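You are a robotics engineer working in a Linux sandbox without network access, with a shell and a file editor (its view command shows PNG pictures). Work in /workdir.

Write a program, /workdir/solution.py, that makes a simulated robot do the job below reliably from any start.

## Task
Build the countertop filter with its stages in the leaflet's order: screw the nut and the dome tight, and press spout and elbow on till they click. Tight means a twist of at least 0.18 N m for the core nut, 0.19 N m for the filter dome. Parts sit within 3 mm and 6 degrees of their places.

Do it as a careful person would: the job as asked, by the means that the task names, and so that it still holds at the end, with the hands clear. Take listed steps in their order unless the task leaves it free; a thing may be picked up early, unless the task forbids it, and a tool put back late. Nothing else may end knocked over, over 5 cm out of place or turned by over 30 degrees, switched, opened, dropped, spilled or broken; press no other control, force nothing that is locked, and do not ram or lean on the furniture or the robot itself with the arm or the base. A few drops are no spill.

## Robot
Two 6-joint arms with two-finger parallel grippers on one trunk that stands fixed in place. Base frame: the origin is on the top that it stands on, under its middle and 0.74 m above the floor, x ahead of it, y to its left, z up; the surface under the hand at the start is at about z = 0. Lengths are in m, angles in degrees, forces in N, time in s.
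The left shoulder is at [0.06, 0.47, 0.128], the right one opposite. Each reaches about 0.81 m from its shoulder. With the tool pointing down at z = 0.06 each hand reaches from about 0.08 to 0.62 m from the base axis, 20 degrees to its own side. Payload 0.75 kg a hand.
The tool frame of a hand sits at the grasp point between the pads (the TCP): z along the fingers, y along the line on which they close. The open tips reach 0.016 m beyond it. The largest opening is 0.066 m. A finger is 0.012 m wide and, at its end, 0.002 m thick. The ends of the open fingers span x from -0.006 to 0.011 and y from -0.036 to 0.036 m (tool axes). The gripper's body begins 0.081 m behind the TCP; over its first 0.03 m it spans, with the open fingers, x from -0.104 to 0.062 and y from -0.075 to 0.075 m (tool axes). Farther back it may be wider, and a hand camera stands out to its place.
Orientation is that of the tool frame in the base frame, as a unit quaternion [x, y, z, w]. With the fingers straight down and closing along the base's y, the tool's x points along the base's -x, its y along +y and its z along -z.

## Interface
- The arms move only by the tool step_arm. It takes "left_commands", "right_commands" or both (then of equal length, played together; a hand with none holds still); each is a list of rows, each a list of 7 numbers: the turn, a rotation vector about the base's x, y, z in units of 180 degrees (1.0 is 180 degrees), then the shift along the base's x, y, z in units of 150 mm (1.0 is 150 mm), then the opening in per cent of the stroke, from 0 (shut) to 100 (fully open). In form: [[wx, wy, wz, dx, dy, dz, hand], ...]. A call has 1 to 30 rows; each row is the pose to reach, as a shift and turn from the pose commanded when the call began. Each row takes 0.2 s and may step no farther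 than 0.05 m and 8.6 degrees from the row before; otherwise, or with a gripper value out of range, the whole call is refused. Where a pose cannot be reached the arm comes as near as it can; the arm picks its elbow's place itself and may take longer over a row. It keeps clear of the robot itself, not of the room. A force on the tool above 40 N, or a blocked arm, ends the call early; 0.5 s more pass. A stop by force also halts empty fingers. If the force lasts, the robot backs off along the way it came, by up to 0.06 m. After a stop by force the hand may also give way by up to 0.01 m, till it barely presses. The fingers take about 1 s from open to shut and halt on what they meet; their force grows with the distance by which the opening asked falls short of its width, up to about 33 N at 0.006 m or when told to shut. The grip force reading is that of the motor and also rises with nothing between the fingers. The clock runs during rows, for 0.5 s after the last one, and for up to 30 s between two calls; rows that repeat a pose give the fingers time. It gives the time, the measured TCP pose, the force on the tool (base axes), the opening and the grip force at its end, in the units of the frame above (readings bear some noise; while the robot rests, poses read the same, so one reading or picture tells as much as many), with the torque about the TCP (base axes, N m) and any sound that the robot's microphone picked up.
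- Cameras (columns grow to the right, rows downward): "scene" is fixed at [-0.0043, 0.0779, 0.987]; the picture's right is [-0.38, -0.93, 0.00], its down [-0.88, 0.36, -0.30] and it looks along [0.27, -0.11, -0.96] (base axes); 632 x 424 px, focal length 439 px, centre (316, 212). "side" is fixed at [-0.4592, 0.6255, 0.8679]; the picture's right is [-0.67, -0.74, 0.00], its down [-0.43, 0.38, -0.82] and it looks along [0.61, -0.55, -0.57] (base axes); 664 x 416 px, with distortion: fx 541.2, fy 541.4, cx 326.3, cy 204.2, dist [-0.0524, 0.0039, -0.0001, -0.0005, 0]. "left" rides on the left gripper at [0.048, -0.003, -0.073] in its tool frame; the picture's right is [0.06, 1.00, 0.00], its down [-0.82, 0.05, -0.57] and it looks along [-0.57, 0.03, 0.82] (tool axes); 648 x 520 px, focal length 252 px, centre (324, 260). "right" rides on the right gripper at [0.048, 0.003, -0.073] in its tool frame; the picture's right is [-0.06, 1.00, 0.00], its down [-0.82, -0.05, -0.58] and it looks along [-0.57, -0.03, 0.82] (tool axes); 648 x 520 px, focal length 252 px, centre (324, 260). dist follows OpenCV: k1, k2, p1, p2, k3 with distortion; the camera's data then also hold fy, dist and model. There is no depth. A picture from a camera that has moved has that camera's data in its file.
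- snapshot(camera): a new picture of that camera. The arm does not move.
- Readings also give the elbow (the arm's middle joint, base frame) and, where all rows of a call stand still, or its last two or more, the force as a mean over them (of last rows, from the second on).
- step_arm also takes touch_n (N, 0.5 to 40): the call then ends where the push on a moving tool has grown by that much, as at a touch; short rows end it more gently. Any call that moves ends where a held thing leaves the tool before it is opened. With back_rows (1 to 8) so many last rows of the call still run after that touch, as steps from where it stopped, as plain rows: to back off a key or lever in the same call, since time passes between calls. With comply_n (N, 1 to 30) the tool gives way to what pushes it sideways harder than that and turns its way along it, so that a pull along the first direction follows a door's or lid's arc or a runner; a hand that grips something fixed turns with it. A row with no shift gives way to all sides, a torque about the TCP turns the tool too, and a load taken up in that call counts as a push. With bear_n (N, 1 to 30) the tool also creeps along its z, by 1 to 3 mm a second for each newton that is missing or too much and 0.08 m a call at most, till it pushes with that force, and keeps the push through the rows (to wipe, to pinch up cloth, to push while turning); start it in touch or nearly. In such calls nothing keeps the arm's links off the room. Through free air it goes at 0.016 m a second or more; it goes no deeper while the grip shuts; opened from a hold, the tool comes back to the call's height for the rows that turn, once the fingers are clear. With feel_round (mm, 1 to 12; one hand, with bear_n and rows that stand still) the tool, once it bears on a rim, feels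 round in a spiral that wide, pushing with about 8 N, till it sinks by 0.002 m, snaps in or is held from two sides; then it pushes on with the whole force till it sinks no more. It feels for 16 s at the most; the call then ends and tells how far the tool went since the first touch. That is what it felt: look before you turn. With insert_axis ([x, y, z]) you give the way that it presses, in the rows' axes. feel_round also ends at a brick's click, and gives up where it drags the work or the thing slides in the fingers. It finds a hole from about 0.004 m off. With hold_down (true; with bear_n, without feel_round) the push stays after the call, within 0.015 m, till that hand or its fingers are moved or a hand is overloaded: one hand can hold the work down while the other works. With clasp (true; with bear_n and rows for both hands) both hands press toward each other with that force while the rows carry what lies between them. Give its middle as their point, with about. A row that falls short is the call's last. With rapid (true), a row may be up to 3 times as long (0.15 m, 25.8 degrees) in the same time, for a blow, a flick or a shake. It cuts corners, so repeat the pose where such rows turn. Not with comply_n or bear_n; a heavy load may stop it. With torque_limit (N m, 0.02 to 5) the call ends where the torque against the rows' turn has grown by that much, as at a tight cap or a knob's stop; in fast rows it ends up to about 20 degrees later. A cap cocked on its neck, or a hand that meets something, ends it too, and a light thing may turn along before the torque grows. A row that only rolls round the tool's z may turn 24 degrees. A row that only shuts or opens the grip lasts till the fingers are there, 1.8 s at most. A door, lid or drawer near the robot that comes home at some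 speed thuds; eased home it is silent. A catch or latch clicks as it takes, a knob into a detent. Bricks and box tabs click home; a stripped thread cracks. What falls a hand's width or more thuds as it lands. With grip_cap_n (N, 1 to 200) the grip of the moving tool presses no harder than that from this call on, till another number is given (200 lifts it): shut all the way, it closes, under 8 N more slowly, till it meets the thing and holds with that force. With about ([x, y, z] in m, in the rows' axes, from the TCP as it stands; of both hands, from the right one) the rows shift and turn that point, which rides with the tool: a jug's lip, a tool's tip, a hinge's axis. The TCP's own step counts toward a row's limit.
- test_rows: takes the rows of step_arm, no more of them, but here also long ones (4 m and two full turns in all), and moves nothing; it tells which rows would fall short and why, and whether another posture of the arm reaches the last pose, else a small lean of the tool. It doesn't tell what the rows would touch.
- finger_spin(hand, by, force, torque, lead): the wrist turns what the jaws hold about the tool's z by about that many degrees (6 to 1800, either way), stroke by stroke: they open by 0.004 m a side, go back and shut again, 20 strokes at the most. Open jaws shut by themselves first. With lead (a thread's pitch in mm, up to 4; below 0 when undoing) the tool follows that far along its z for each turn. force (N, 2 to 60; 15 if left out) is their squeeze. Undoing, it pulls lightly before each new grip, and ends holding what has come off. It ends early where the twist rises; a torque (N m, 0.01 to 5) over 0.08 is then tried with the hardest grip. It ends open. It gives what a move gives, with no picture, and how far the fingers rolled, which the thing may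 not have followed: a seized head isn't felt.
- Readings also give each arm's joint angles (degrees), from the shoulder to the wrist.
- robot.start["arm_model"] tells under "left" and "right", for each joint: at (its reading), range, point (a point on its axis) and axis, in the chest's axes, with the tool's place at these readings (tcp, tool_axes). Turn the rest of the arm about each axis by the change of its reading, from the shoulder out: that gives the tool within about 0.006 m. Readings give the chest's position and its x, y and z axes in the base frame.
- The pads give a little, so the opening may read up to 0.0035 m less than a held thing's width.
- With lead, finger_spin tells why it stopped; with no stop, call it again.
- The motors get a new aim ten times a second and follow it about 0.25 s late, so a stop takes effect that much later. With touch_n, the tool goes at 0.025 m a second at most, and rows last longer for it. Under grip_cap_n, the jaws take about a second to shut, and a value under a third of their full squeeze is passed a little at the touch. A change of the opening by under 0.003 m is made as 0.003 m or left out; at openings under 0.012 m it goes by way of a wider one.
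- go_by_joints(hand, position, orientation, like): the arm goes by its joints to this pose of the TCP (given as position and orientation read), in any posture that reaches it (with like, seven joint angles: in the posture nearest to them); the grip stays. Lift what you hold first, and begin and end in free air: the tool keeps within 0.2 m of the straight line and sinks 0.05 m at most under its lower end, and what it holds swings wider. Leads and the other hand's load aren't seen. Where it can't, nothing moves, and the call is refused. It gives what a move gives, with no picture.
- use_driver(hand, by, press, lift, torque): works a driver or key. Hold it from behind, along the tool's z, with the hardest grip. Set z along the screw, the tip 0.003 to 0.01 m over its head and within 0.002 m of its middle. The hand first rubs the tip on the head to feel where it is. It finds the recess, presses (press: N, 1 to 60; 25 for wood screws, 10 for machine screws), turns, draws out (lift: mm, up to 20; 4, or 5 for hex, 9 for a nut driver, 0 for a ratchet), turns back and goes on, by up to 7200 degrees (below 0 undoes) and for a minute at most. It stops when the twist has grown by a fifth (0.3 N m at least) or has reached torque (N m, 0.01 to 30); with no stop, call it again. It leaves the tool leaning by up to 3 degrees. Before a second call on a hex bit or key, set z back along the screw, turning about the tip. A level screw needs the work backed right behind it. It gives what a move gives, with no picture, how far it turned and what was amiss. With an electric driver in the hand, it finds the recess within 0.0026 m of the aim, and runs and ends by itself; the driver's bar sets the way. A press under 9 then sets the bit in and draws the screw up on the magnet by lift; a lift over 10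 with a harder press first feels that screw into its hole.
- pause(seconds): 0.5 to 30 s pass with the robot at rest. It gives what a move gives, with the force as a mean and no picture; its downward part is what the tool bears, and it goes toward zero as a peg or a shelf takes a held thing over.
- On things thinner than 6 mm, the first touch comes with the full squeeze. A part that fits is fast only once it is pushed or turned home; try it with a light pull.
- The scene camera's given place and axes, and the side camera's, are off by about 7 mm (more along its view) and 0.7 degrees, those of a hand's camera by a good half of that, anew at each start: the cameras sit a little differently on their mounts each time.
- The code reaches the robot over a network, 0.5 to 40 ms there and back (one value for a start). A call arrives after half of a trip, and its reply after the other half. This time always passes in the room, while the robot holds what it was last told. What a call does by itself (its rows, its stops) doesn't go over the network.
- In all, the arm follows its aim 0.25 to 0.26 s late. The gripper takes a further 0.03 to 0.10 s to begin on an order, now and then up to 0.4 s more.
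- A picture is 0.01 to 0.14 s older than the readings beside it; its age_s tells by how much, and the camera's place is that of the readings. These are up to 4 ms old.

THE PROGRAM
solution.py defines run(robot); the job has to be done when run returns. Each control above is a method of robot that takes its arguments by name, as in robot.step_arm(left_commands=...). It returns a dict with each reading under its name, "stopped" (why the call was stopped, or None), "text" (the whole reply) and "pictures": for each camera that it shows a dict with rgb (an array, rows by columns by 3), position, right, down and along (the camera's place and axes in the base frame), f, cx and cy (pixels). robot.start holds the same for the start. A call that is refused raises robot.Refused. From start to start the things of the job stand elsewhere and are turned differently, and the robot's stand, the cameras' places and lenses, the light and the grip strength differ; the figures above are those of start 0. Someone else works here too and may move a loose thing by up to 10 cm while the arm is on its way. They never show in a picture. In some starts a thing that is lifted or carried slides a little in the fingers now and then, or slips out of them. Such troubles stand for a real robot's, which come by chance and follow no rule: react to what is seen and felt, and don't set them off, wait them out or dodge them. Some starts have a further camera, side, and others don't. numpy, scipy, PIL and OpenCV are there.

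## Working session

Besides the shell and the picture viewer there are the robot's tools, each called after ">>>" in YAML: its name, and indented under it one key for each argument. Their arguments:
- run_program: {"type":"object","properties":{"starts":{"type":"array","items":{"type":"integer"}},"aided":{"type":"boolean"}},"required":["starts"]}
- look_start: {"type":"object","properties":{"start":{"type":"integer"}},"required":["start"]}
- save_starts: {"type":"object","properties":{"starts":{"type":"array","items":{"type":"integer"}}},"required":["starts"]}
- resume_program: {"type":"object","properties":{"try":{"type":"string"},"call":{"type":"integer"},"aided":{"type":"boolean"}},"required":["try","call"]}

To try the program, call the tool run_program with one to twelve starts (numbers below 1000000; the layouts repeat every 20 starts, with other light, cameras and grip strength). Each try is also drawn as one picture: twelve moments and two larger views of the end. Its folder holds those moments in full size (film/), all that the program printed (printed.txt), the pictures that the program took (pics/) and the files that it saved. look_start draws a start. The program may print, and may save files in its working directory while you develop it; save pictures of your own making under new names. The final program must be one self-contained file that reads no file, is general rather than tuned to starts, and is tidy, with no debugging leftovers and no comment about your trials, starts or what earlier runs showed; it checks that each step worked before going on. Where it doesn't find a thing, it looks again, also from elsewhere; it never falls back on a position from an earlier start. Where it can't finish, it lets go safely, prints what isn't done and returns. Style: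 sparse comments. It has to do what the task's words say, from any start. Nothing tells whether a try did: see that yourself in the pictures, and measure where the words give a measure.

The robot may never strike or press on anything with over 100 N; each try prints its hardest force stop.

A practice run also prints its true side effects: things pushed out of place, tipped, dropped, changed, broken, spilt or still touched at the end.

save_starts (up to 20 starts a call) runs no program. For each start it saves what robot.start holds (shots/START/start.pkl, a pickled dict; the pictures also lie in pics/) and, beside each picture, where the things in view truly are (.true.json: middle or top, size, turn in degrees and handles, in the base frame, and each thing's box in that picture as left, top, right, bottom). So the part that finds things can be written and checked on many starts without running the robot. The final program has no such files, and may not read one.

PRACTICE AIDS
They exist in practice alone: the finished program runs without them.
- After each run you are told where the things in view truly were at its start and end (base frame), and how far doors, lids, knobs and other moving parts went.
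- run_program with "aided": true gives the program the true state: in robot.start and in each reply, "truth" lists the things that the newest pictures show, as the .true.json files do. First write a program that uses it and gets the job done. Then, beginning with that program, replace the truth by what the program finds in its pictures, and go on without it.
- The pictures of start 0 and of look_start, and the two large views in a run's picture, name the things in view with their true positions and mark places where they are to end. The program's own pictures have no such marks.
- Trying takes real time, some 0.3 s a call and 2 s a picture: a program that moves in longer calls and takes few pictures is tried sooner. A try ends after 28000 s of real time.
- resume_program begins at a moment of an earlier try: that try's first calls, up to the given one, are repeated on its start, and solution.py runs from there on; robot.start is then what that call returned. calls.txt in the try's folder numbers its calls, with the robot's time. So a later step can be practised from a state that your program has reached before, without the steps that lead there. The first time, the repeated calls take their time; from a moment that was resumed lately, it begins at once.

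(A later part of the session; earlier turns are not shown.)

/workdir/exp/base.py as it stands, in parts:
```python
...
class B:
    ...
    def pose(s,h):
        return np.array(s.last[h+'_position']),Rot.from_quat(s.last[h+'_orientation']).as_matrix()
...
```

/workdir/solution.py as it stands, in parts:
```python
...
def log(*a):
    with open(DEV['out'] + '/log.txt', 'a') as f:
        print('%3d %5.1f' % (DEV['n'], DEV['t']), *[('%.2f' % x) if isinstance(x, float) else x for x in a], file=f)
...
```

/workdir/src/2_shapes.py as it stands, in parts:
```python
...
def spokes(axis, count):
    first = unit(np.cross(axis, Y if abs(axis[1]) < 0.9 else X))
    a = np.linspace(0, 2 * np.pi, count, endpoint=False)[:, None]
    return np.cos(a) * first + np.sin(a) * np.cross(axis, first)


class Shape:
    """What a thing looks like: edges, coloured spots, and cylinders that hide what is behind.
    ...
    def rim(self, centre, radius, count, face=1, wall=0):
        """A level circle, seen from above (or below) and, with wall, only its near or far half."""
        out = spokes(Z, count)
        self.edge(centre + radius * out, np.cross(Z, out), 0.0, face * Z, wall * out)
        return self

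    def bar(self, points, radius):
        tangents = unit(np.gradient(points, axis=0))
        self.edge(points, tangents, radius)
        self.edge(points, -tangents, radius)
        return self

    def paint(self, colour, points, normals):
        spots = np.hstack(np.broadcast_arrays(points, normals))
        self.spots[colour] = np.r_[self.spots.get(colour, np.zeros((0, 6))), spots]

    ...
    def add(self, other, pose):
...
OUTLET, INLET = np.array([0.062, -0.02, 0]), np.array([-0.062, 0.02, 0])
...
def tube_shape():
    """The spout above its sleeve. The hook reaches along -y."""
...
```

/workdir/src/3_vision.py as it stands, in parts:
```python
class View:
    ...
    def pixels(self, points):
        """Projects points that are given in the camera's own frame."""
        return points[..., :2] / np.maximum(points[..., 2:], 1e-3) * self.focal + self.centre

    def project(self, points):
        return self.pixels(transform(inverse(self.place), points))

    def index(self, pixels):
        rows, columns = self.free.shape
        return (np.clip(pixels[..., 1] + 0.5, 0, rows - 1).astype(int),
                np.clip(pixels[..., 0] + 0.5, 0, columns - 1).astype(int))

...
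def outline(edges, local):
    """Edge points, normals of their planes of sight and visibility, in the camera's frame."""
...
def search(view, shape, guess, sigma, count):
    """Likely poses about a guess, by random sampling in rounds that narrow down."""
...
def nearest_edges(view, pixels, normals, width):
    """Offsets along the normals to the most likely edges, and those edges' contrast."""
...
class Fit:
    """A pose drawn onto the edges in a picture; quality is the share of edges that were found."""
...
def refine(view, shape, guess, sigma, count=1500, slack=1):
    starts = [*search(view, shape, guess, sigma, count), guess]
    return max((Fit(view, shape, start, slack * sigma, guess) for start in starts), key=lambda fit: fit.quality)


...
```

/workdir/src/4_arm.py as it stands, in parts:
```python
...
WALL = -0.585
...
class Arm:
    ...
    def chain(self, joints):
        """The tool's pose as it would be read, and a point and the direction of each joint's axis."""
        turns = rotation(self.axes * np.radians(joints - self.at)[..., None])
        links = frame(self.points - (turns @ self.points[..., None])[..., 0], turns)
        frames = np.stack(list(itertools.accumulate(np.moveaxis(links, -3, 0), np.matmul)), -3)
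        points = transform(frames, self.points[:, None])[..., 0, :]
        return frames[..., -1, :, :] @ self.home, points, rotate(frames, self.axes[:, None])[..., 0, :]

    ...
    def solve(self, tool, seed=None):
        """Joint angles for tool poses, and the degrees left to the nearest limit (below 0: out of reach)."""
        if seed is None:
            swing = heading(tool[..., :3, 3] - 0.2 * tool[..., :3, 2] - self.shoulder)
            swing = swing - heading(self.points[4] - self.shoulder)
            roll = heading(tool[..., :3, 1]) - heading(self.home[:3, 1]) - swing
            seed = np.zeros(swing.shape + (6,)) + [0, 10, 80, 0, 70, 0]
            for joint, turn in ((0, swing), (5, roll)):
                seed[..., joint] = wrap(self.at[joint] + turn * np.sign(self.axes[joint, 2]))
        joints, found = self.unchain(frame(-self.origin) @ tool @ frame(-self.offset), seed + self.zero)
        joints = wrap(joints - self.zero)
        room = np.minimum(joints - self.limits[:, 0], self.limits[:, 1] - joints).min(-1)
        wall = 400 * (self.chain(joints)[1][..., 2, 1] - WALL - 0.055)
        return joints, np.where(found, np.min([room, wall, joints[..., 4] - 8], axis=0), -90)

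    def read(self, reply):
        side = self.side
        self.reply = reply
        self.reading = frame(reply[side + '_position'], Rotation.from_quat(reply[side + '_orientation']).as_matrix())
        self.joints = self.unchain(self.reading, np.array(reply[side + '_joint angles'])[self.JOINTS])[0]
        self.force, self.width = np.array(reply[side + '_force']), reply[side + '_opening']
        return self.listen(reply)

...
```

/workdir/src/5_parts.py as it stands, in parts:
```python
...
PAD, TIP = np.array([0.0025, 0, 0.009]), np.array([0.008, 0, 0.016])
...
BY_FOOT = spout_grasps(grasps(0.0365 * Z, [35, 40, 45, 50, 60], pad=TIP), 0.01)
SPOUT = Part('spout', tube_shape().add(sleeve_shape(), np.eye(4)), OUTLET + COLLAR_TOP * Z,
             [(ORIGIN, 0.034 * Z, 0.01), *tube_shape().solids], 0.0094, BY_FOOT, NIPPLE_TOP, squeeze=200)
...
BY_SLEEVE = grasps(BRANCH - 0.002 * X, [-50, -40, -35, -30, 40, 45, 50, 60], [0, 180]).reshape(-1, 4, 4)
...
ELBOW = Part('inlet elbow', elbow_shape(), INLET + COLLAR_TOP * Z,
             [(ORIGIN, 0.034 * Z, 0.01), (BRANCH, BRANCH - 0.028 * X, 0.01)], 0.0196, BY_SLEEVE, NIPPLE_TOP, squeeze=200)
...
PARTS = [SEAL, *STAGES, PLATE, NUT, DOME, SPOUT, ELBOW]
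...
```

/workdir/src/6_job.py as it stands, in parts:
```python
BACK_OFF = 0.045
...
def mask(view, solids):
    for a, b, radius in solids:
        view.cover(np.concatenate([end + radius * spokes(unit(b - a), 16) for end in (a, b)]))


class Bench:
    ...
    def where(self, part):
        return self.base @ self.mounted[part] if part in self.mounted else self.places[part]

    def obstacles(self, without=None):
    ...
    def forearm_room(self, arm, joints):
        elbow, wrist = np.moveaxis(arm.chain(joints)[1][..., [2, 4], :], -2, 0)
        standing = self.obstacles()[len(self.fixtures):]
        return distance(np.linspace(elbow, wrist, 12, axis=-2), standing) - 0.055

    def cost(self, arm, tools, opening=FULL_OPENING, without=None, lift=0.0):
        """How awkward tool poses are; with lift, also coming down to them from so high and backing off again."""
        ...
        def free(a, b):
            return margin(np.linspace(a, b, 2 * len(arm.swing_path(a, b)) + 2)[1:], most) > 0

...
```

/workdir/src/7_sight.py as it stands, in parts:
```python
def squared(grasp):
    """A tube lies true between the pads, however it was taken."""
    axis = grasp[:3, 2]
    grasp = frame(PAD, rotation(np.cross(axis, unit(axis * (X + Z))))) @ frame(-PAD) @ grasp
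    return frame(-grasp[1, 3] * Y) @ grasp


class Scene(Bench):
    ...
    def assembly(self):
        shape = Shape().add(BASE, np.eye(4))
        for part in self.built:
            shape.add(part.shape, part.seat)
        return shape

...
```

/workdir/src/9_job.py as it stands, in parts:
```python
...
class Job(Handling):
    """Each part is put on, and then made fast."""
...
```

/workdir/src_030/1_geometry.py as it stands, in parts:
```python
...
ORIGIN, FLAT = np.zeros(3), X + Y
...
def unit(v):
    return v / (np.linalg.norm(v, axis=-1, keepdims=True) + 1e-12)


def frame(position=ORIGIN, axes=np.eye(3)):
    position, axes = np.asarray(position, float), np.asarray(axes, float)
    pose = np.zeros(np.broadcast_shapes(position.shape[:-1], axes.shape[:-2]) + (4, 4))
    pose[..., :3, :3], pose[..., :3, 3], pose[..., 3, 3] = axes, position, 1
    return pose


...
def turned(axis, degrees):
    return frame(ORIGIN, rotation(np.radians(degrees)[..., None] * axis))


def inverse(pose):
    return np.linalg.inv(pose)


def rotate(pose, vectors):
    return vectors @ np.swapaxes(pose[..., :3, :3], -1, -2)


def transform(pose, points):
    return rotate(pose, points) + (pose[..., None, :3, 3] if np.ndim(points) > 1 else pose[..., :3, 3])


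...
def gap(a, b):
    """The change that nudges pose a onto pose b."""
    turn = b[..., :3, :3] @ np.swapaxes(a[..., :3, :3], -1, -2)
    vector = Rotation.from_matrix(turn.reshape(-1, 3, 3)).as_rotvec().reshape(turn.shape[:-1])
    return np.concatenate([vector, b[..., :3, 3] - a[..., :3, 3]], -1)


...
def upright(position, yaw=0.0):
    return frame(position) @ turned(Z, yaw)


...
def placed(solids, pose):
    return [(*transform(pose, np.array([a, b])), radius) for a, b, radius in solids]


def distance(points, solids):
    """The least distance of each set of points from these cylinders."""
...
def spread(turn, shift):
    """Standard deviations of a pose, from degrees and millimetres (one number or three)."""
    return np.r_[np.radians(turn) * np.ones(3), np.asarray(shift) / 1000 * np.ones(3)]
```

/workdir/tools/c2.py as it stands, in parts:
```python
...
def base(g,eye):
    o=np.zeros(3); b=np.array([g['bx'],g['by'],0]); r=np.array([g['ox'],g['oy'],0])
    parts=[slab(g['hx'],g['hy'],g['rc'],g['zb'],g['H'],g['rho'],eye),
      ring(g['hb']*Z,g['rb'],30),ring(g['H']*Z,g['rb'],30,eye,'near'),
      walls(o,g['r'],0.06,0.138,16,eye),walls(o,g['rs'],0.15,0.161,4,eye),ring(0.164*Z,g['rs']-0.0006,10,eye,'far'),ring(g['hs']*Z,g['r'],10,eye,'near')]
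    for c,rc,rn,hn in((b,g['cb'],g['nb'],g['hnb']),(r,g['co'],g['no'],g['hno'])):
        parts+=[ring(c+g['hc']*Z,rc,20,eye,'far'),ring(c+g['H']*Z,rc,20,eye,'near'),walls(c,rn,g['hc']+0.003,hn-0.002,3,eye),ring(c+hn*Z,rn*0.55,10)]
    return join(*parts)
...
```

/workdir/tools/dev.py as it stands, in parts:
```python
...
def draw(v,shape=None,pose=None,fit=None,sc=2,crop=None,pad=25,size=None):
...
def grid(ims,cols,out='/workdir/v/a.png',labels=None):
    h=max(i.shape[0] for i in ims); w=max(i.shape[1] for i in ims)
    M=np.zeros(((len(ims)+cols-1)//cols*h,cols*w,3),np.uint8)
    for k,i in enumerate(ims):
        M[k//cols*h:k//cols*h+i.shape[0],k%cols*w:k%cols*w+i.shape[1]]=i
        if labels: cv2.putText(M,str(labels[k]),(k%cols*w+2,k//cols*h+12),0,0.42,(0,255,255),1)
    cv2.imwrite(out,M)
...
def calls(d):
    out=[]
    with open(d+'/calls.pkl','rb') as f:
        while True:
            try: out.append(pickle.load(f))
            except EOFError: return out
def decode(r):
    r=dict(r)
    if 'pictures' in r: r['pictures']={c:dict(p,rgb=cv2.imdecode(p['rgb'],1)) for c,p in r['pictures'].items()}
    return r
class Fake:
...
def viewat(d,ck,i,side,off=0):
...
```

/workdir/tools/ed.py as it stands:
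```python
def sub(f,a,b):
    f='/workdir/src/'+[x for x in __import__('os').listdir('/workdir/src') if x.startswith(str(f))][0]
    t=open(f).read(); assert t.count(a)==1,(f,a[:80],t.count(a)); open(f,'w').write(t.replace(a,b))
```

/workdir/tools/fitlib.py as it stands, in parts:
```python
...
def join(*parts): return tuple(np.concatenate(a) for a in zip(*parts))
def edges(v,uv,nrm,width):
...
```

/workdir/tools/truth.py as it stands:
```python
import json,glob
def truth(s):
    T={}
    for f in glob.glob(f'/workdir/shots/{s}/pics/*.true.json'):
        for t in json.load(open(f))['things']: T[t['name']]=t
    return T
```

```bash
cd /workdir; cat > /tmp/a.py <<'E'
exec(open('/workdir/tools/dev.py').read())
ims=[];lab=[]
for s,i in ((0,596),(1,174),(3,132),(7,562),(8,148),(8,154),(10,137),(13,135),(12,150),(5,164),(4,135),(14,206)):
    L=calls('runs/031_start%d'%s); im=list(decode(L[i][2])['pictures'].values())[0]['rgb'][...,::-1]
    ims.append(cv2.resize(im[90:250,264:384],None,fx=3,fy=3,interpolation=cv2.INTER_CUBIC)); lab.append('%d/%d'%(s,i))
grid(ims,6,labels=lab)
E
python3 /tmp/a.py
```

```text
(no output)
```

View /workdir/v/a.png

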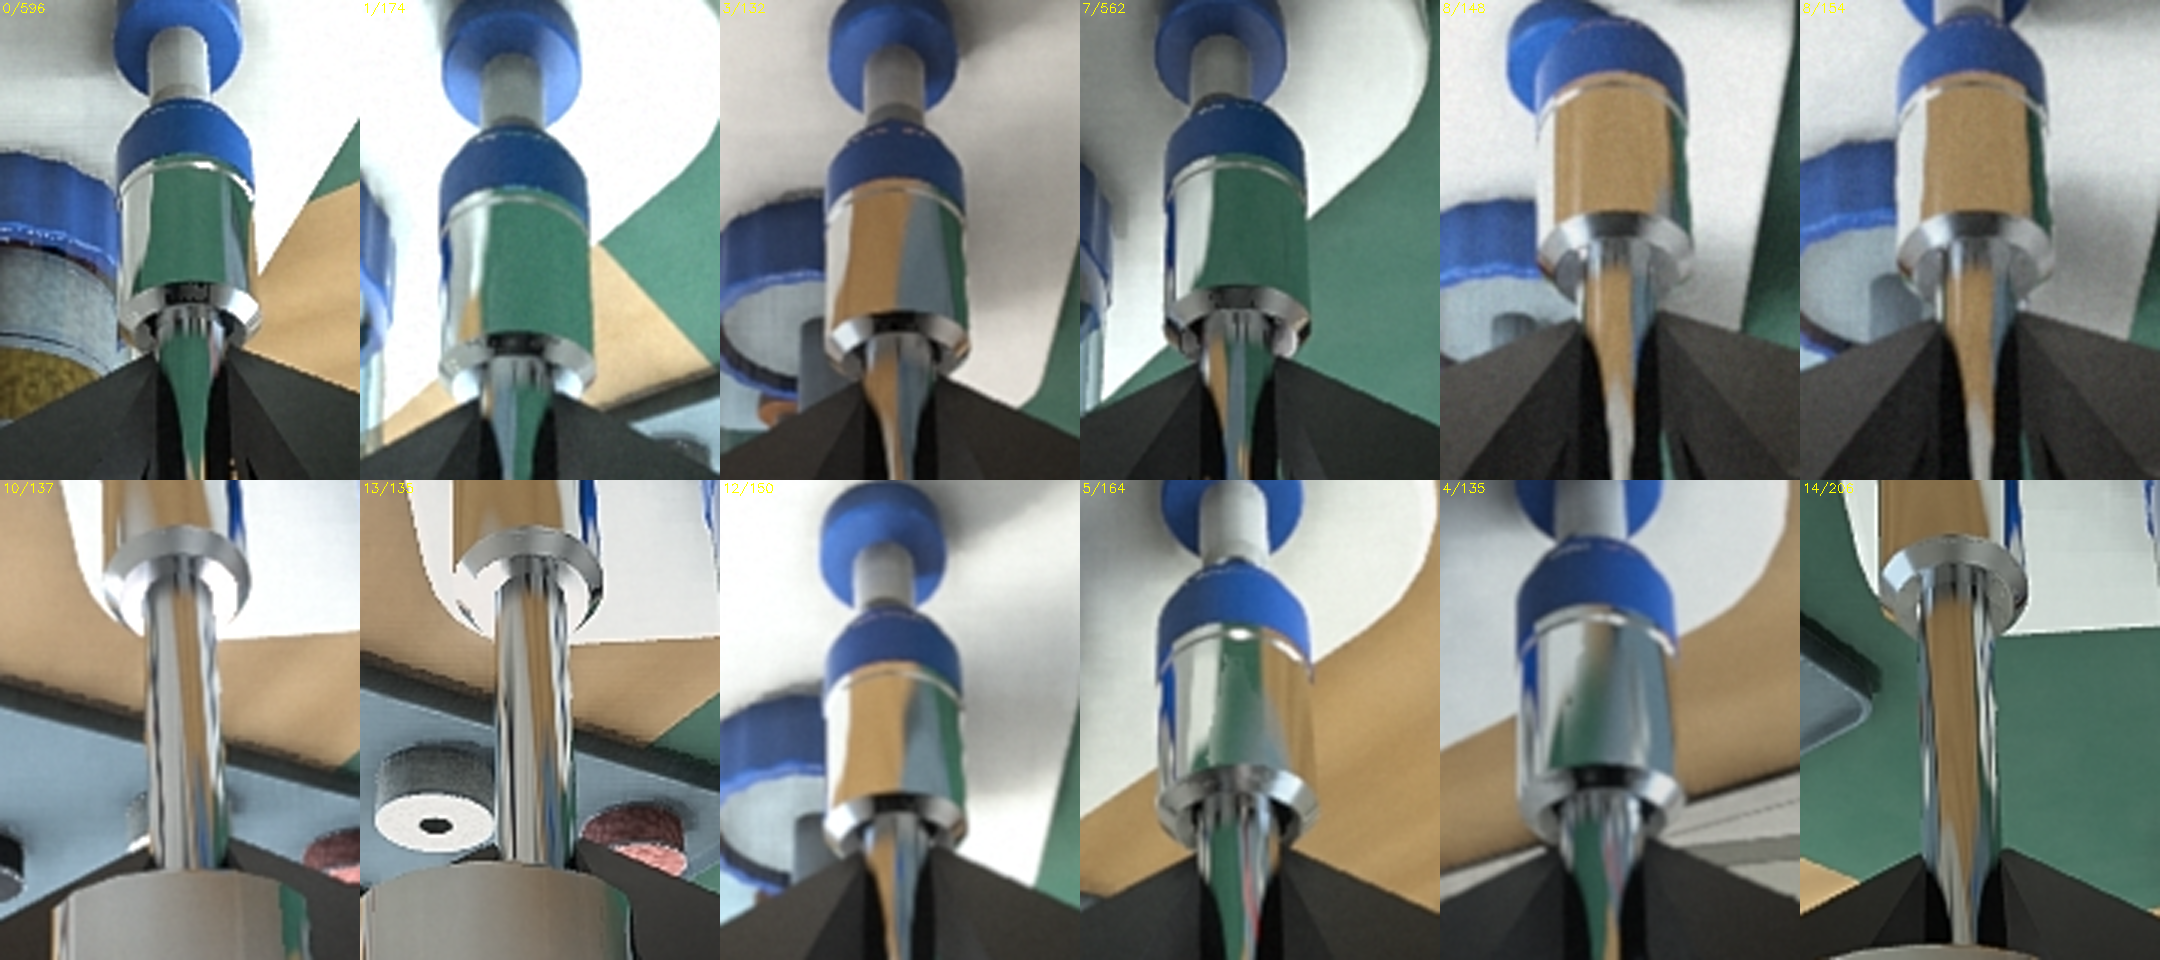

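```bash
cd /workdir; for s in 0 1 3 4 5 10 12 13 14 16; do echo -n "$s: "; awk '/===== spout$/{f=1} /===== inlet elbow$/{if(f)print last; f=0} f&&/ seated q/{last=$0}' runs/031_start$s/log.txt | sed 's/  */ /g' | cut -c1-150; ls runs/031_start$s/ck*inlet_elbow.pkl; done
```

```text
0: 610 889.4 seated q 0.82 n 120 c 1.00 [224.77 3.16 29.5 ] tilt [ 0.36 -0.76] yaw 130.8 off [ 1.18 -0.8 0.14] [ 0.76 0.37 -1.62]
runs/031_start0/ck_610_inlet_elbow.pkl
1: 188 277.0 seated q 0.88 n 121 c 1.00 [ 260.3 -102.24 29.81] tilt [-0.05 0.06] yaw -161.2 off [ 0.64 1.11 -0.17] [-0.06 -0.05 0.87]
runs/031_start1/ck_188_inlet_elbow.pkl
3: 145 199.9 seated q 0.79 n 114 c 1.00 [250.23 0.37 29.43] tilt [-0.21 -0.28] yaw -39.3 off [-0.68 0.64 -0.13] [ 0.28 -0.21 -0.31]
runs/031_start3/ck_145_inlet_elbow.pkl
4: 160 249.4 seated q 0.68 n 136 c 1.00 [370.87 20.45 29.37] tilt [ 0.41 -0.12] yaw 94.6 off [ 0.85 -0.71 -0.01] [ 0.12 0.41 -0.83]
runs/031_start4/ck_160_inlet_elbow.pkl
5: 182 250.4 seated q 0.67 n 123 c 1.00 [293.99 -19.91 30.27] tilt [ 0.39 -0.24] yaw 82.7 off [ 0.89 0.05 -0.06] [0.25 0.38 1.48]
runs/031_start5/ck_182_inlet_elbow.pkl
10: 152 216.2 seated q 0.81 n 105 c 1.00 [434.33 -39.21 29.96] tilt [ 0.11 -0.1 ] yaw 28.9 off [-0.15 0.27 -0.24] [ 0.1 0.11 -0.29]
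runs/031_start10/ck_153_inlet_elbow.pkl
12: 168 234.6 seated q 0.71 n 119 c 1.00 [290.08 -57.94 29.83] tilt [-0.44 0.33] yaw -45.6 off [-0.54 1.07 -0.14] [-0.33 -0.44 0.23]
runs/031_start12/ck_168_inlet_elbow.pkl
13: 200 289.7 seated q 0.81 n 129 c 1.00 [409.06 -55.55 29.51] tilt [ 0.01 -0.09] yaw 30.9 off [-0.68 -1.62 -0.55] [ 0.09 0.01 -5.09]
runs/031_start13/ck_201_inlet_elbow.pkl
14: 265 365.0 seated q 0.82 n 117 c 1.00 [293.88 -20.56 30.42] tilt [ 0.02 -0.07] yaw 56.4 off [-0.71 -0.71 0.08] [ 0.07 0.02 -0.21]
runs/031_start14/ck_266_inlet_elbow.pkl
16: 599 886.5 seated q 0.64 n 131 c 1.00 [383.29 13.54 30.43] tilt [ 0.45 -0.59] yaw 98.0 off [ 0.79 -0.19 0.4 ] [0.59 0.44 0.83]
runs/031_start16/ck_599_inlet_elbow.pkl
```

```bash
cd /workdir; cat > /tmp/a.py <<'E'
exec(open('/workdir/tools/dev.py').read())
S=((0,610,610),(1,188,188),(3,145,145),(4,160,160),(5,182,182),(10,152,153),(12,168,168),(13,200,201),(14,265,266),(16,599,599))
data=[]
for s,i,c in S:
    d='runs/031_start%d'%s; L=calls(d); side=L[i][1]['camera']
    job,a,v=viewat(d,d+'/ck_%03d_inlet_elbow.pkl'%c,i,side)
    job.built=[p for p in job.built if p is not SPOUT]
    w=v.free.copy(); mask(v,placed(SPOUT.bulk,job.base@SPOUT.seat))
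    f=refine(v,job.assembly(),job.base,spread((.3,.3,1.5),(3,3,2)),1500,3); v.free=w
    data.append((s,v,f.pose)); print(s,side,f.quality,f.count,1000*gap(job.base,f.pose)[3:],np.degrees(gap(job.base,f.pose)[:3]), 'dist',1000*np.linalg.norm(v.place[:3,3]-transform(f.pose,OUTLET+0.046*Z)))
pickle.dump(data,open('/tmp/seated.pkl','wb'))
ims=[]
for s,v,B in data:
    P=B@SPOUT.seat; eye=transform(inverse(P),v.place[:3,3]); e=unit(eye*FLAT); t=np.cross(Z,e)
    zs=np.arange(0.040,-0.008,-0.0001)
    us=np.arange(-0.013,0.013,0.0001); U,Zs=np.meshgrid(us,zs)
    pts=U[...,None]*t+np.sqrt(np.maximum(0.01**2-U**2,0))[...,None]*e+Zs[...,None]*Z
    px=v.project(transform(P,pts.reshape(-1,3))).reshape(*U.shape,2).astype(np.float32)
    im=np.clip(cv2.remap(v.image,px,None,cv2.INTER_CUBIC),0,255).astype(np.uint8)[...,::-1].copy()
    for z in range(-5,40,5): cv2.line(im,(0,400-10*z),(14,400-10*z),(0,0,255),1)
    for u in (-100,100): im[::6,130+u]=(0,255,255)
    ims.append(im)
grid(ims,5,labels=[d[0] for d in data])
E
python3 /tmp/a.py
```

```text
0 right 0.7623318385650224 446 [ 0.05 -0.03 -0.07] [ 0.44 -0.07  0.02] dist 159.45881311233725
1 right 0.821969696969697 264 [-0.48 -0.19  0.55] [-0.35  0.38 -0.09] dist 146.33325501831965
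3 right 0.8672566371681416 226 [-0.27  0.19 -0.03] [0.37 0.34 0.09] dist 157.03707175022723
4 right 0.848 250 [-0.08  0.14  0.21] [0.5  0.34 0.02] dist 148.08499594329817
5 right 0.8275862068965517 232 [-0.22  0.29  0.26] [0.36 0.81 0.18] dist 146.53765764279976
10 right 0.8483606557377049 244 [ 0.03 -0.05  0.03] [-0.35 -0.16 -0.04] dist 159.3228729322377
12 right 0.8544600938967136 213 [ 0.04 -0.05  0.01] [-0.18  0.01  0.  ] dist 155.4950420694049
13 left 0.8197424892703863 233 [0.11 0.1  0.09] [ 0.35 -0.53  0.01] dist 148.88235342200284
14 left 0.8272251308900523 191 [-0.08 -0.09 -0.03] [-0.38 -0.04  0.03] dist 142.93965518094282
16 right 0.7518427518427518 407 [-0.08  0.06  0.07] [0.54 0.28 0.08] dist 150.9387828580286
```

View /workdir/v/a.png

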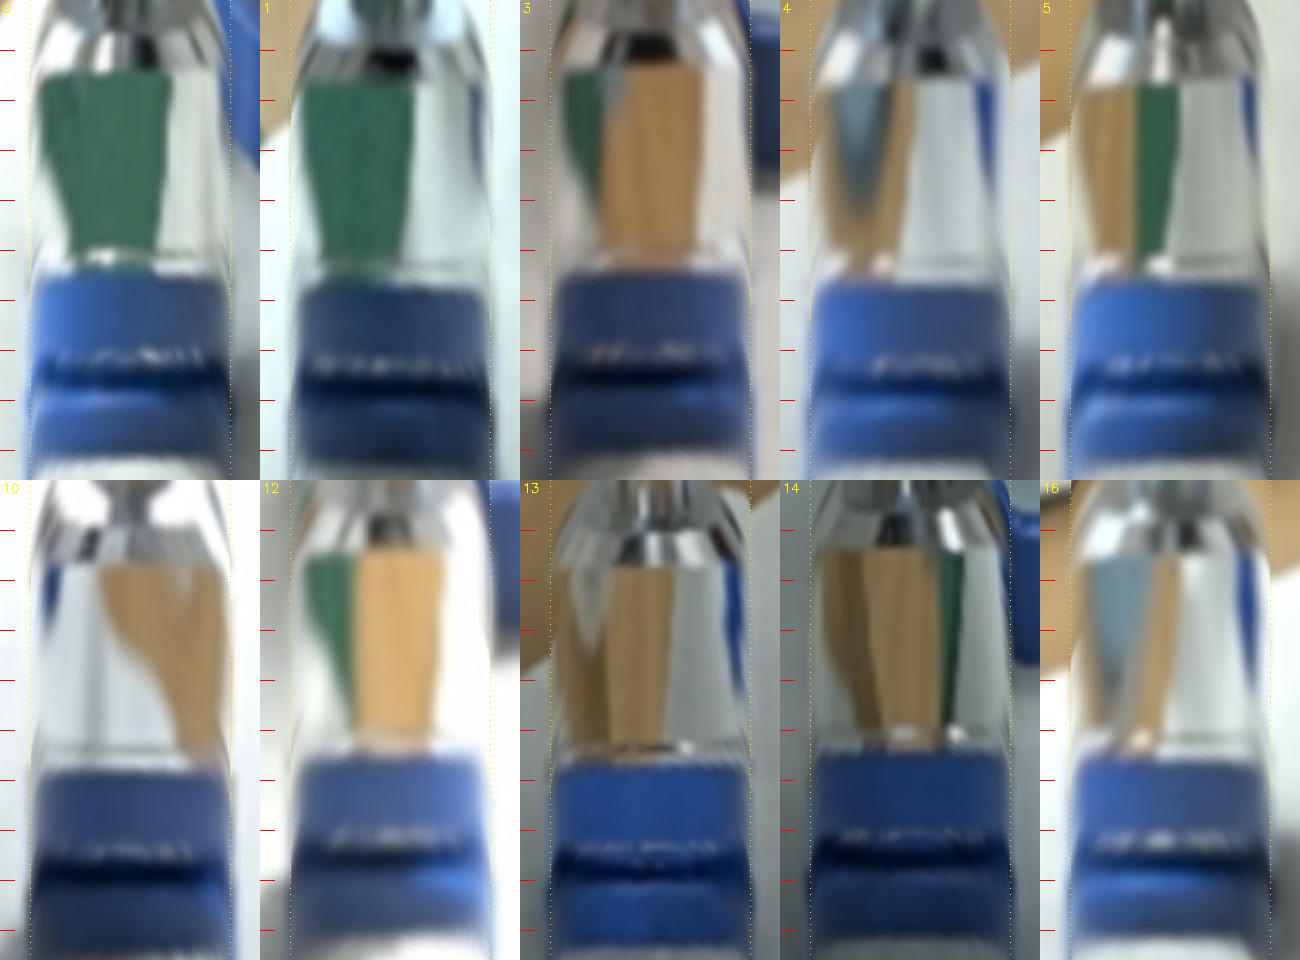

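```bash
cd /workdir; cat > /tmp/a.py <<'E'
exec(open('/workdir/tools/dev.py').read())
data=pickle.load(open('/tmp/seated.pkl','rb'))
def resid(v,shape,P,width=2):
    local=inverse(v.place)@P; pts,ac,seen=outline(shape.edges,local); px=v.pixels(pts); seen&=v.free[v.index(px)]
    if not seen.any(): return np.nan,0
    off,c=nearest_edges(v,px[seen],unit(ac[seen,:2]),width); mm=off*pts[seen,2]/v.focal*1000
    return mm,c,shape.edges[seen],rotate(inverse(local),ac[seen])
R=[]
for s,v,B in data:
    P=B@SPOUT.seat; row=[]
    for z0,z1,r in ((.005,.011,.0097),(.016,.03,.0097),(.04,.1,.0047),(-.004,-.001,.0104)):
        mm,c,e,ac=resid(v,Shape().bar(np.linspace(z0*Z,z1*Z,8),r),P); up=e[:,5]>0
        row.append(1000*r+(np.median(mm[up])+np.median(mm[~up]))/2)
    eye=unit(transform(inverse(P),v.place[:3,3])*FLAT)
    for z,r in ((.0026,.0097),(.012,.0097),(.0322,.0097),(.034,.008)):
        sh=Shape().rim(z*Z,r,60,wall=1); sh.edges=sh.edges[sh.edges[:,9:12]@eye>0.6]
        mm,c,e,ac=resid(v,sh,P,1.5); row.append(1000*z+np.median(mm/ac[:,2]))
    R.append(row); print(s,np.array(row))
R=np.array(R); print(np.median(R,0),R.std(0)); print(np.median(R[:,4:]-R[:,5:6],0),(R[:,4:]-R[:,5:6]).std(0))
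E
python3 /tmp/a.py
```

```text
0 [ 9.95  9.35  4.6  10.02  3.27 12.32 32.68 35.16]
1 [10.31  9.52  4.59 10.19  2.17 11.09 31.48 33.67]
3 [ 9.97  9.52  4.58 10.15  3.53 12.55 33.16 35.24]
4 [ 9.93  9.17  4.51 10.1   2.27 11.24 31.58 34.15]
5 [ 9.62  9.44  4.49 10.28  2.66 11.51 31.51 34.19]
10 [10.1   9.54  4.64 10.45  1.54 12.12 31.16 33.38]
12 [ 9.89  9.65  4.56 10.04  3.13 12.08 32.86 34.97]
13 [ 9.92  9.57  4.48 10.13  2.26 11.25 31.2  33.46]
14 [ 9.9   9.47  4.8  10.24  3.47 12.67 33.   35.1 ]
16 [10.09  9.28  4.67 10.07  2.82 11.82 32.46 34.59]
[ 9.94  9.5   4.58 10.14  2.74 11.95 32.02 34.39] [0.17 0.14 0.09 0.12 0.62 0.54 0.75 0.68]
[-9.    0.   20.35 22.69] [0.48 0.   0.47 0.47]
```

```bash
cd /workdir; cp -r src src_031; cat > /tmp/e.py <<'E'
exec(open('/workdir/tools/ed.py').read())
sub(4,'''        wall = 400 * (self.chain(joints)[1][..., 2, 1] - WALL - 0.055)
        return joints, np.where(found, np.min([room, wall, joints[..., 4] - 8], axis=0), -90)
''','''        forearm = self.forearm(joints)
        apart = np.minimum(forearm[..., 0, 1] - WALL, np.linalg.norm(forearm[..., :2], axis=-1).min(-1)) - 0.055
        return joints, np.where(found, np.min([room, 400 * apart, joints[..., 4] - 8], axis=0), -90)

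    def forearm(self, joints):
        """Points from the elbow to the wrist."""
        points = self.chain(joints)[1]
        return np.linspace(points[..., 2, :], points[..., 4, :], 12, axis=-2)
''')
sub(6,'''        elbow, wrist = np.moveaxis(arm.chain(joints)[1][..., [2, 4], :], -2, 0)
        standing = self.obstacles()[len(self.fixtures):]
        return distance(np.linspace(elbow, wrist, 12, axis=-2), standing) - 0.055
''','''        return distance(arm.forearm(joints), self.obstacles()[len(self.fixtures):]) - 0.055
''')
E
python3 /tmp/e.py; cat > tools/g7.py <<'E'
exec(open('/workdir/tools/dev.py').read())
for s in range(20):
    T=truth(s); job=Job(Fake(pickle.load(open('/workdir/shots/%d/start.pkl'%s,'rb'))))
    job.base=upright(T['filter base']['centre'][:2]+[0],T['filter base']['yaw']); job.mounted={p:p.seat for p in PARTS[:9]}; job.far=0.48
    for p in (SPOUT,ELBOW):
        t=T.get(p.name); job.places[p]=upright(t['centre'][:2]+[p.rests],t['yaw'])@frame(0.0256*Y if p is SPOUT else 0.009*X)
    out=[]; arm=job.arms['right']
    for p,G in ((SPOUT,BY_FOOT),(ELBOW,BY_SLEEVE)):
        there=job.cost(arm,job.base@p.seat@p.grasps,p.width+0.01,p,p.entry+0.015-p.level); here=job.cost(arm,job.places[p]@p.grasps,p.width+0.02,p,0.05)
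        c=here+there+p.penalty; i=c.argmin(); out.append('%s first %.1f (pen %.1f, there %.1f)'%(p.name[:5],c[i],p.penalty[i],there.min()))
        job.places.pop(p); job.mounted[p]=p.seat
        out.append('second '+' '.join('%.1f'%min(job.cost(a,job.base@p.seat@G,p.width+0.02,p,BACK_OFF).min(),99) for a in (arm,job.arms['left'])))
    print(s,'b',np.round(job.base[:2,3],2),int(T['filter base']['yaw']),' | '.join(out))
E
python3 tools/g7.py
```

```text
0 b [ 0.24 -0.06] 132 spout first 3.6 (pen 0.0, there 2.0) | second 2.4 1.0 | inlet first 2.2 (pen 0.0, there 0.9) | second 1.0 94.8
1 b [ 0.34 -0.12] -154 spout first 5.0 (pen 0.0, there 1.1) | second 1.2 48.4 | inlet first 6.6 (pen 1.5, there 4.0) | second 95.2 99.0
2 b [ 0.18 -0.03] -22 spout first 2.6 (pen 0.0, there 1.2) | second 1.2 2.4 | inlet first 5.5 (pen 1.5, there 3.7) | second 99.0 61.6
3 b [0.21 0.05] -37 spout first 2.5 (pen 0.0, there 1.2) | second 1.2 2.4 | inlet first 8.5 (pen 1.5, there 6.6) | second 99.0 1.3
4 b [ 0.36 -0.04] 96 spout first 5.1 (pen 0.0, there 2.5) | second 3.2 0.9 | inlet first 2.3 (pen 0.0, there 1.0) | second 1.2 95.1
5 b [ 0.26 -0.07] 84 spout first 4.8 (pen 0.0, there 2.4) | second 3.0 1.0 | inlet first 3.4 (pen 1.5, there 1.2) | second 2.5 95.0
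6 b [ 0.31 -0.06] -97 spout first 2.9 (pen 0.0, there 1.3) | second 1.4 71.6 | inlet first 7.8 (pen 1.5, there 3.3) | second 95.0 1.2
7 b [ 0.22 -0.04] -111 spout first 3.1 (pen 0.0, there 1.5) | second 1.8 71.6 | inlet first 4.4 (pen 1.5, there 1.7) | second 99.0 1.2
8 b [ 0.23 -0.06] 5 spout first 3.7 (pen 0.0, there 1.3) | second 1.5 2.1 | inlet first 4.2 (pen 1.5, there 1.6) | second 36.3 95.3
9 b [ 0.3  -0.06] 130 spout first 3.0 (pen 0.0, there 1.4) | second 1.7 1.1 | inlet first 2.2 (pen 0.0, there 0.9) | second 1.0 95.7
10 b [ 0.37 -0.06] 30 spout first 7.4 (pen 2.0, there 2.6) | second 40.4 2.1 | inlet first 2.7 (pen 0.0, there 0.9) | second 1.5 99.0
11 b [ 0.31 -0.05] 148 spout first 2.7 (pen 0.0, there 1.1) | second 1.3 1.0 | inlet first 3.0 (pen 1.5, there 1.1) | second 1.2 94.0
12 b [ 0.26 -0.01] -46 spout first 2.6 (pen 0.0, there 1.2) | second 1.2 4.6 | inlet first 4.1 (pen 1.5, there 2.1) | second 99.0 2.1
13 b [ 0.36 -0.06] 40 spout first 6.7 (pen 2.0, there 2.3) | second 39.2 1.7 | inlet first 3.4 (pen 1.5, there 1.1) | second 2.3 94.9
14 b [ 0.24 -0.05] 59 spout first 6.7 (pen 2.0, there 1.8) | second 6.2 1.2 | inlet first 3.5 (pen 1.5, there 1.2) | second 2.9 93.9
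15 b [ 0.29 -0.08] 159 spout first 3.0 (pen 0.0, there 1.3) | second 1.9 1.3 | inlet first 2.9 (pen 1.5, there 1.0) | second 1.2 94.1
16 b [ 0.38 -0.06] 97 spout first 5.3 (pen 0.0, there 2.4) | second 2.9 0.9 | inlet first 2.3 (pen 0.0, there 1.0) | second 1.2 94.9
17 b [ 0.34 -0.04] 165 spout first 2.8 (pen 0.0, there 1.1) | second 1.2 1.1 | inlet first 4.0 (pen 1.5, there 1.7) | second 93.8 93.9
18 b [ 0.3  -0.05] -54 spout first 3.1 (pen 0.0, there 1.2) | second 1.3 23.4 | inlet first 3.8 (pen 1.5, there 1.5) | second 93.8 2.2
19 b [ 0.31 -0.07] -154 spout first 3.5 (pen 0.0, there 1.2) | second 1.2 3.3 | inlet first 5.0 (pen 1.5, there 2.6) | second 94.5 99.0
```

```bash
cd /workdir; for r in 030 031; do for d in runs/${r}_start*; do echo -n "$d: "; awk '/===== inlet elbow$/{f=1} f&&/plan inlet/{printf "pen %s | ",$7} f&&/TRUE filter base/{for(i=1;i<=NF;i++)if($i=="yaw")b=$(i+1)} f&&/TRUE inlet/{for(i=1;i<=NF;i++){if($i=="yaw")y=$(i+1); if($i=="tilt"){t=$(i+1); z=$(i+2)}}; printf "dy %d t%s %s | ",y-b,t,z} f&&/loose/{printf "TOP "} f&&/snap/{getline; printf "SNAP@%s ",$6}' $d/log.txt; echo; done; done
```

```text
runs/030_start0: 
runs/030_start10: 
runs/030_start16: 
runs/030_start3: 
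runs/030_start5: 
runs/030_start7: 
runs/030_start8: 
runs/031_start0: pen 0.00 | dy -1 t4 [0.032, | SNAP@17.2 dy -1 t0 [0.03, | 
runs/031_start1: pen 1.50 | dy 0 t1 [0.035, | dy -1 t5 [0.03, | TOP SNAP@19.6 dy 0 t0 [0.03, | 
runs/031_start10: pen 0.00 | dy 0 t3 [0.031, | SNAP@18.0 dy 0 t0 [0.03, | 
runs/031_start12: pen 1.50 | dy 0 t1 [0.034, | dy -1 t3 [0.03, | TOP SNAP@9.9 dy 4 t0 [0.03, | 
runs/031_start13: pen 0.00 | dy 0 t3 [0.033, | SNAP@11.2 dy 0 t0 [0.03, | 
runs/031_start14: pen 1.50 | dy -1 t1 [0.033, | SNAP@11.4 dy 1 t0 [0.03, | 
runs/031_start16: pen 0.00 | dy 0 t3 [0.032, | SNAP@12.0 dy -1 t0 [0.03, | 
runs/031_start3: pen 1.50 | dy 0 t1 [0.033, | 
runs/031_start4: pen 0.00 | dy 1 t4 [0.032, | SNAP@20.3 dy 1 t0 [0.03, | 
runs/031_start5: pen 1.50 | dy 1 t5 [0.031, | dy 1 t4 [0.03, | TOP SNAP@17.6 dy 1 t0 [0.03, | 
runs/031_start7: 
runs/031_start8: 
```

```bash
cd /workdir; cat > tools/h1.py <<'E'
# held-spout fits against the estimate made at the grasp
exec(open('/workdir/tools/dev.py').read())
import re
def gather():
    out=[]
    for s in (0,1,3,4,5,7,8,10,12,13,14):
        d='runs/031_start%d'%s; lines=open(d+'/log.txt').read().split('\n')
        k=[i for i,l in enumerate(lines) if l.endswith('===== spout above')][0]
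        n=int(lines[k].split()[0]); ck=d+'/ck_%03d_spout_above.pkl'%n
        g=max(i for i in range(k) if ' gripped ' in lines[i]); ng=int(lines[g].split()[0])
        ids=[int(l.split()[0]) for l in lines[g:k+1] if ' held q' in l]
        hov=[int(l.split()[0]) for l in lines[:g] if re.search(r'\d spout q',l)][-1]
        job,a,hv=viewat(d,ck,hov,'right'); place=job.taken_from
        L=calls(d); a.read(L[ng][2]); tool=a.tool
        views=[viewat(d,ck,i,'right')[2] for i in ids]
        out.append(dict(s=s,hover=hv,place=place,tool=tool,mount=a.mount,views=views,ids=ids,final=job.grasp))
    pickle.dump(out,open('/tmp/held.pkl','wb'))
if __name__=='__main__': gather()
E
python3 tools/h1.py; cat > /tmp/a.py <<'E'
exec(open('/workdir/tools/dev.py').read())
D=pickle.load(open('/tmp/held.pkl','rb'))
def sleeve(sides=0):
    sh=Shape().rim(0.0027*Z,0.00995,48,wall=1).rim(0.012*Z,0.00995,48,wall=1).bar(np.linspace(0.004*Z,0.011*Z,8),0.00995)
    sh.rim(0.0322*Z,0.0097,48,wall=1).rim(0.0344*Z,0.008,24,wall=1)
    if sides: sh.bar(np.linspace(0.015*Z,0.03*Z,sides),0.0095)
    sh.paint('blue',0.0075*Z+0.01*spokes(Z,12),spokes(Z,12))
    return sh
for sides in (0,4):
  print('sides',sides); R=[]
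  for d in D:
    g0=squared(inverse(d['tool'])@d['place']); sh=tube_shape().add(sleeve(sides),np.eye(4))
    shape=Shape().add(sh,frame(-PAD)@g0); row=[]
    for v in d['views']:
        v.place=frame(-PAD)@d['mount']
        f=refine(v,shape,np.eye(4),spread((0.5,3,1),(4,0.5,4)),3000)
        g=frame(PAD)@f.pose@frame(-PAD)@g0; eye=unit(transform(inverse(g0),d['mount'][:3,3])-0.015*Z)
        foot=transform(inverse(g0),g[:3,3]); row.append('q%.2f c%.2f los %.1f [%.1f %.1f] t%.1f'%(f.quality,f.colour,-1000*foot@eye,-1000*foot@unit(eye*FLAT),1000*foot[2],np.degrees(gap(np.eye(4),f.pose)[1])))
    print(d['s'],'z%.1f'%(1000*d['place'][2,3]),' | '.join(row))
E
python3 /tmp/a.py
```

```text
sides 0
0 z3.7 q0.78 c0.48 los -0.9 [-0.5 0.8] t-0.1 | q0.83 c0.54 los -0.8 [-0.5 0.7] t0.1
1 z2.6 q0.88 c0.48 los -0.3 [-0.1 0.4] t-0.1 | q0.77 c0.47 los 0.3 [0.7 0.4] t-1.0
3 z3.1 q0.75 c0.46 los 1.3 [0.4 -1.7] t2.4 | q0.74 c0.36 los -0.3 [-0.4 -0.1] t0.3
4 z4.3 q0.69 c0.57 los -0.5 [-0.7 -0.2] t0.2 | q0.68 c0.54 los -2.9 [-2.1 2.1] t-2.4
5 z3.0 q0.78 c0.60 los -2.6 [-2.1 1.5] t-1.5 | q0.78 c0.61 los -0.2 [-0.7 -0.4] t0.3
7 z1.4 q0.72 c0.51 los 1.2 [0.5 -1.3] t1.4 | q0.74 c0.47 los -0.2 [-0.3 -0.0] t-0.1 | q0.73 c0.51 los -0.3 [-0.3 0.0] t-0.1 | q0.74 c0.50 los -0.4 [-0.4 0.1] t-0.2 | q0.69 c0.46 los -0.2 [-0.3 -0.0] t0.0
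8 z3.6 q0.70 c0.47 los -2.3 [-2.7 0.5] t4.1 | q0.79 c0.47 los 3.0 [0.5 -4.0] t0.2 | q0.71 c0.48 los 4.9 [1.3 -5.7] t1.8 | q0.86 c0.46 los 2.9 [0.0 -4.1] t0.9 | q0.84 c0.45 los 2.7 [-0.1 -4.1] t1.0
10 z3.5 q0.87 c0.36 los -1.3 [-0.1 1.7] t-0.9 | q0.77 c0.33 los -1.1 [-0.0 1.4] t-0.7
12 z4.0 q0.79 c0.44 los 0.5 [0.9 0.3] t-0.3 | q0.73 c0.44 los 0.4 [1.0 0.6] t-1.1
13 z4.0 q0.89 c0.31 los -1.3 [-0.2 1.6] t-1.7 | q0.86 c0.33 los -0.6 [0.3 1.0] t-1.7 | q0.86 c0.32 los -1.3 [-0.1 1.6] t-1.9
14 z2.7 q0.77 c0.36 los -1.2 [-0.4 1.2] t-0.7 | q0.79 c0.37 los -0.5 [0.0 0.7] t-0.6 | q0.77 c0.37 los -0.4 [0.0 0.5] t-0.4 | q0.79 c0.35 los -0.8 [-0.1 0.9] t-0.8 | q0.76 c0.36 los -0.4 [-0.0 0.5] t-0.4
sides 4
0 z3.7 q0.78 c0.48 los -0.8 [-0.4 0.8] t-0.3 | q0.85 c0.54 los -0.0 [-0.0 -0.0] t0.8
1 z2.6 q0.90 c0.48 los -0.3 [-0.1 0.4] t0.1 | q0.79 c0.48 los -0.5 [0.2 1.1] t-1.7
3 z3.1 q0.75 c0.44 los 0.3 [-0.4 -1.0] t2.1 | q0.75 c0.36 los -0.4 [-0.6 -0.1] t0.4
4 z4.3 q0.68 c0.58 los -0.6 [-0.8 -0.1] t0.1 | q0.69 c0.58 los -1.7 [-1.3 1.0] t-1.4
5 z3.0 q0.79 c0.60 los -1.7 [-1.5 0.8] t-0.9 | q0.75 c0.60 los -1.7 [-1.5 0.9] t-1.0
7 z1.4 q0.73 c0.55 los 4.1 [2.3 -3.7] t3.0 | q0.74 c0.47 los -0.2 [-0.3 -0.0] t-0.0 | q0.72 c0.51 los -0.2 [-0.3 -0.0] t-0.0 | q0.73 c0.50 los -0.4 [-0.4 0.2] t-0.2 | q0.70 c0.46 los -0.2 [-0.3 -0.0] t0.0
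8 z3.6 q0.77 c0.49 los 2.4 [-0.1 -3.6] t0.4 | q0.67 c0.46 los 3.9 [0.5 -5.2] t1.9 | q0.71 c0.48 los 4.7 [1.1 -5.7] t1.8 | q0.84 c0.46 los 2.8 [0.0 -4.1] t0.9 | q0.84 c0.45 los 2.7 [-0.1 -4.1] t1.0
10 z3.5 q0.85 c0.36 los -1.9 [-0.4 2.2] t-1.2 | q0.77 c0.33 los -1.1 [-0.0 1.4] t-0.7
12 z4.0 q0.80 c0.45 los 0.9 [1.5 0.3] t-1.0 | q0.77 c0.44 los -0.6 [0.3 1.3] t-1.6
13 z4.0 q0.88 c0.32 los -1.8 [-0.4 2.0] t-1.9 | q0.82 c0.33 los -0.2 [0.5 0.7] t-1.6 | q0.86 c0.32 los -1.6 [-0.2 1.9] t-2.1
14 z2.7 q0.75 c0.36 los -1.5 [-0.6 1.5] t-0.8 | q0.71 c0.36 los -1.2 [-0.4 1.3] t-0.8 | q0.73 c0.36 los -0.7 [-0.1 0.8] t-0.6 | q0.76 c0.35 los -0.8 [-0.2 0.9] t-0.7 | q0.72 c0.36 los 0.2 [0.3 0.0] t-0.2
```

```bash
cd /workdir; cat > /tmp/a.py <<'E'
exec(open('/workdir/tools/dev.py').read())
data=[]
for r,s in [('031',s) for s in (0,1,4,5,10,12,13,14,16)]:
    d='runs/%s_start%d'%(r,s); L=calls(d); lines=open(d+'/log.txt').read().split('\n')
    i=[int(l.split()[0]) for l in lines if ' seated q' in l][-1]; side=L[i][1]['camera']
    ck=sorted(glob.glob(d+'/ck*elbow*.pkl'))[-1]
    job,a,v=viewat(d,ck,i,side)
    if not a.calibrated: print('skip',s); continue
    w=v.free.copy(); mask(v,placed(ELBOW.bulk,job.base@ELBOW.seat))
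    f=refine(v,job.assembly(),job.base,spread((.3,.3,1.5),(3,3,1)),1500,2); v.free=w
    T=L[i][2]['truth']; T=T.get('things',T) if isinstance(T,dict) else T; y={t['name']:t.get('yaw') for t in T}
    P=f.pose@ELBOW.seat@turned(Z,y['inlet elbow']-y['filter base'])
    data.append((s,v,P)); print(s,side,f.quality,f.count,'dist',1000*np.linalg.norm(v.place[:3,3]-transform(P,0.02*Z)))
pickle.dump(data,open('/tmp/elb.pkl','wb'))
ims=[]
for s,v,P in data:
    f=Fit(v,ELBOW.shape,P,spread(0.001,0.001),P); ims.append(draw(v,fit=f,crop='auto',pad=10,size=400))
grid(ims,5,labels=[d[0] for d in data])
E
python3 /tmp/a.py
```

```text
0 right 0.7142857142857143 364 dist 145.1502983720711
1 right 0.8291925465838509 322 dist 145.72764431604494
4 right 0.6857142857142857 175 dist 134.75902476629403
5 right 0.8274932614555256 371 dist 150.20661174907792
10 right 0.7430167597765364 179 dist 135.48881645456535
12 right 0.8982300884955752 226 dist 151.3090615602581
13 right 0.7613636363636364 176 dist 127.19072525817582
14 right 0.6568627450980392 102 dist 127.17568889425532
16 right 0.6075949367088608 316 dist 136.95424308824926
```

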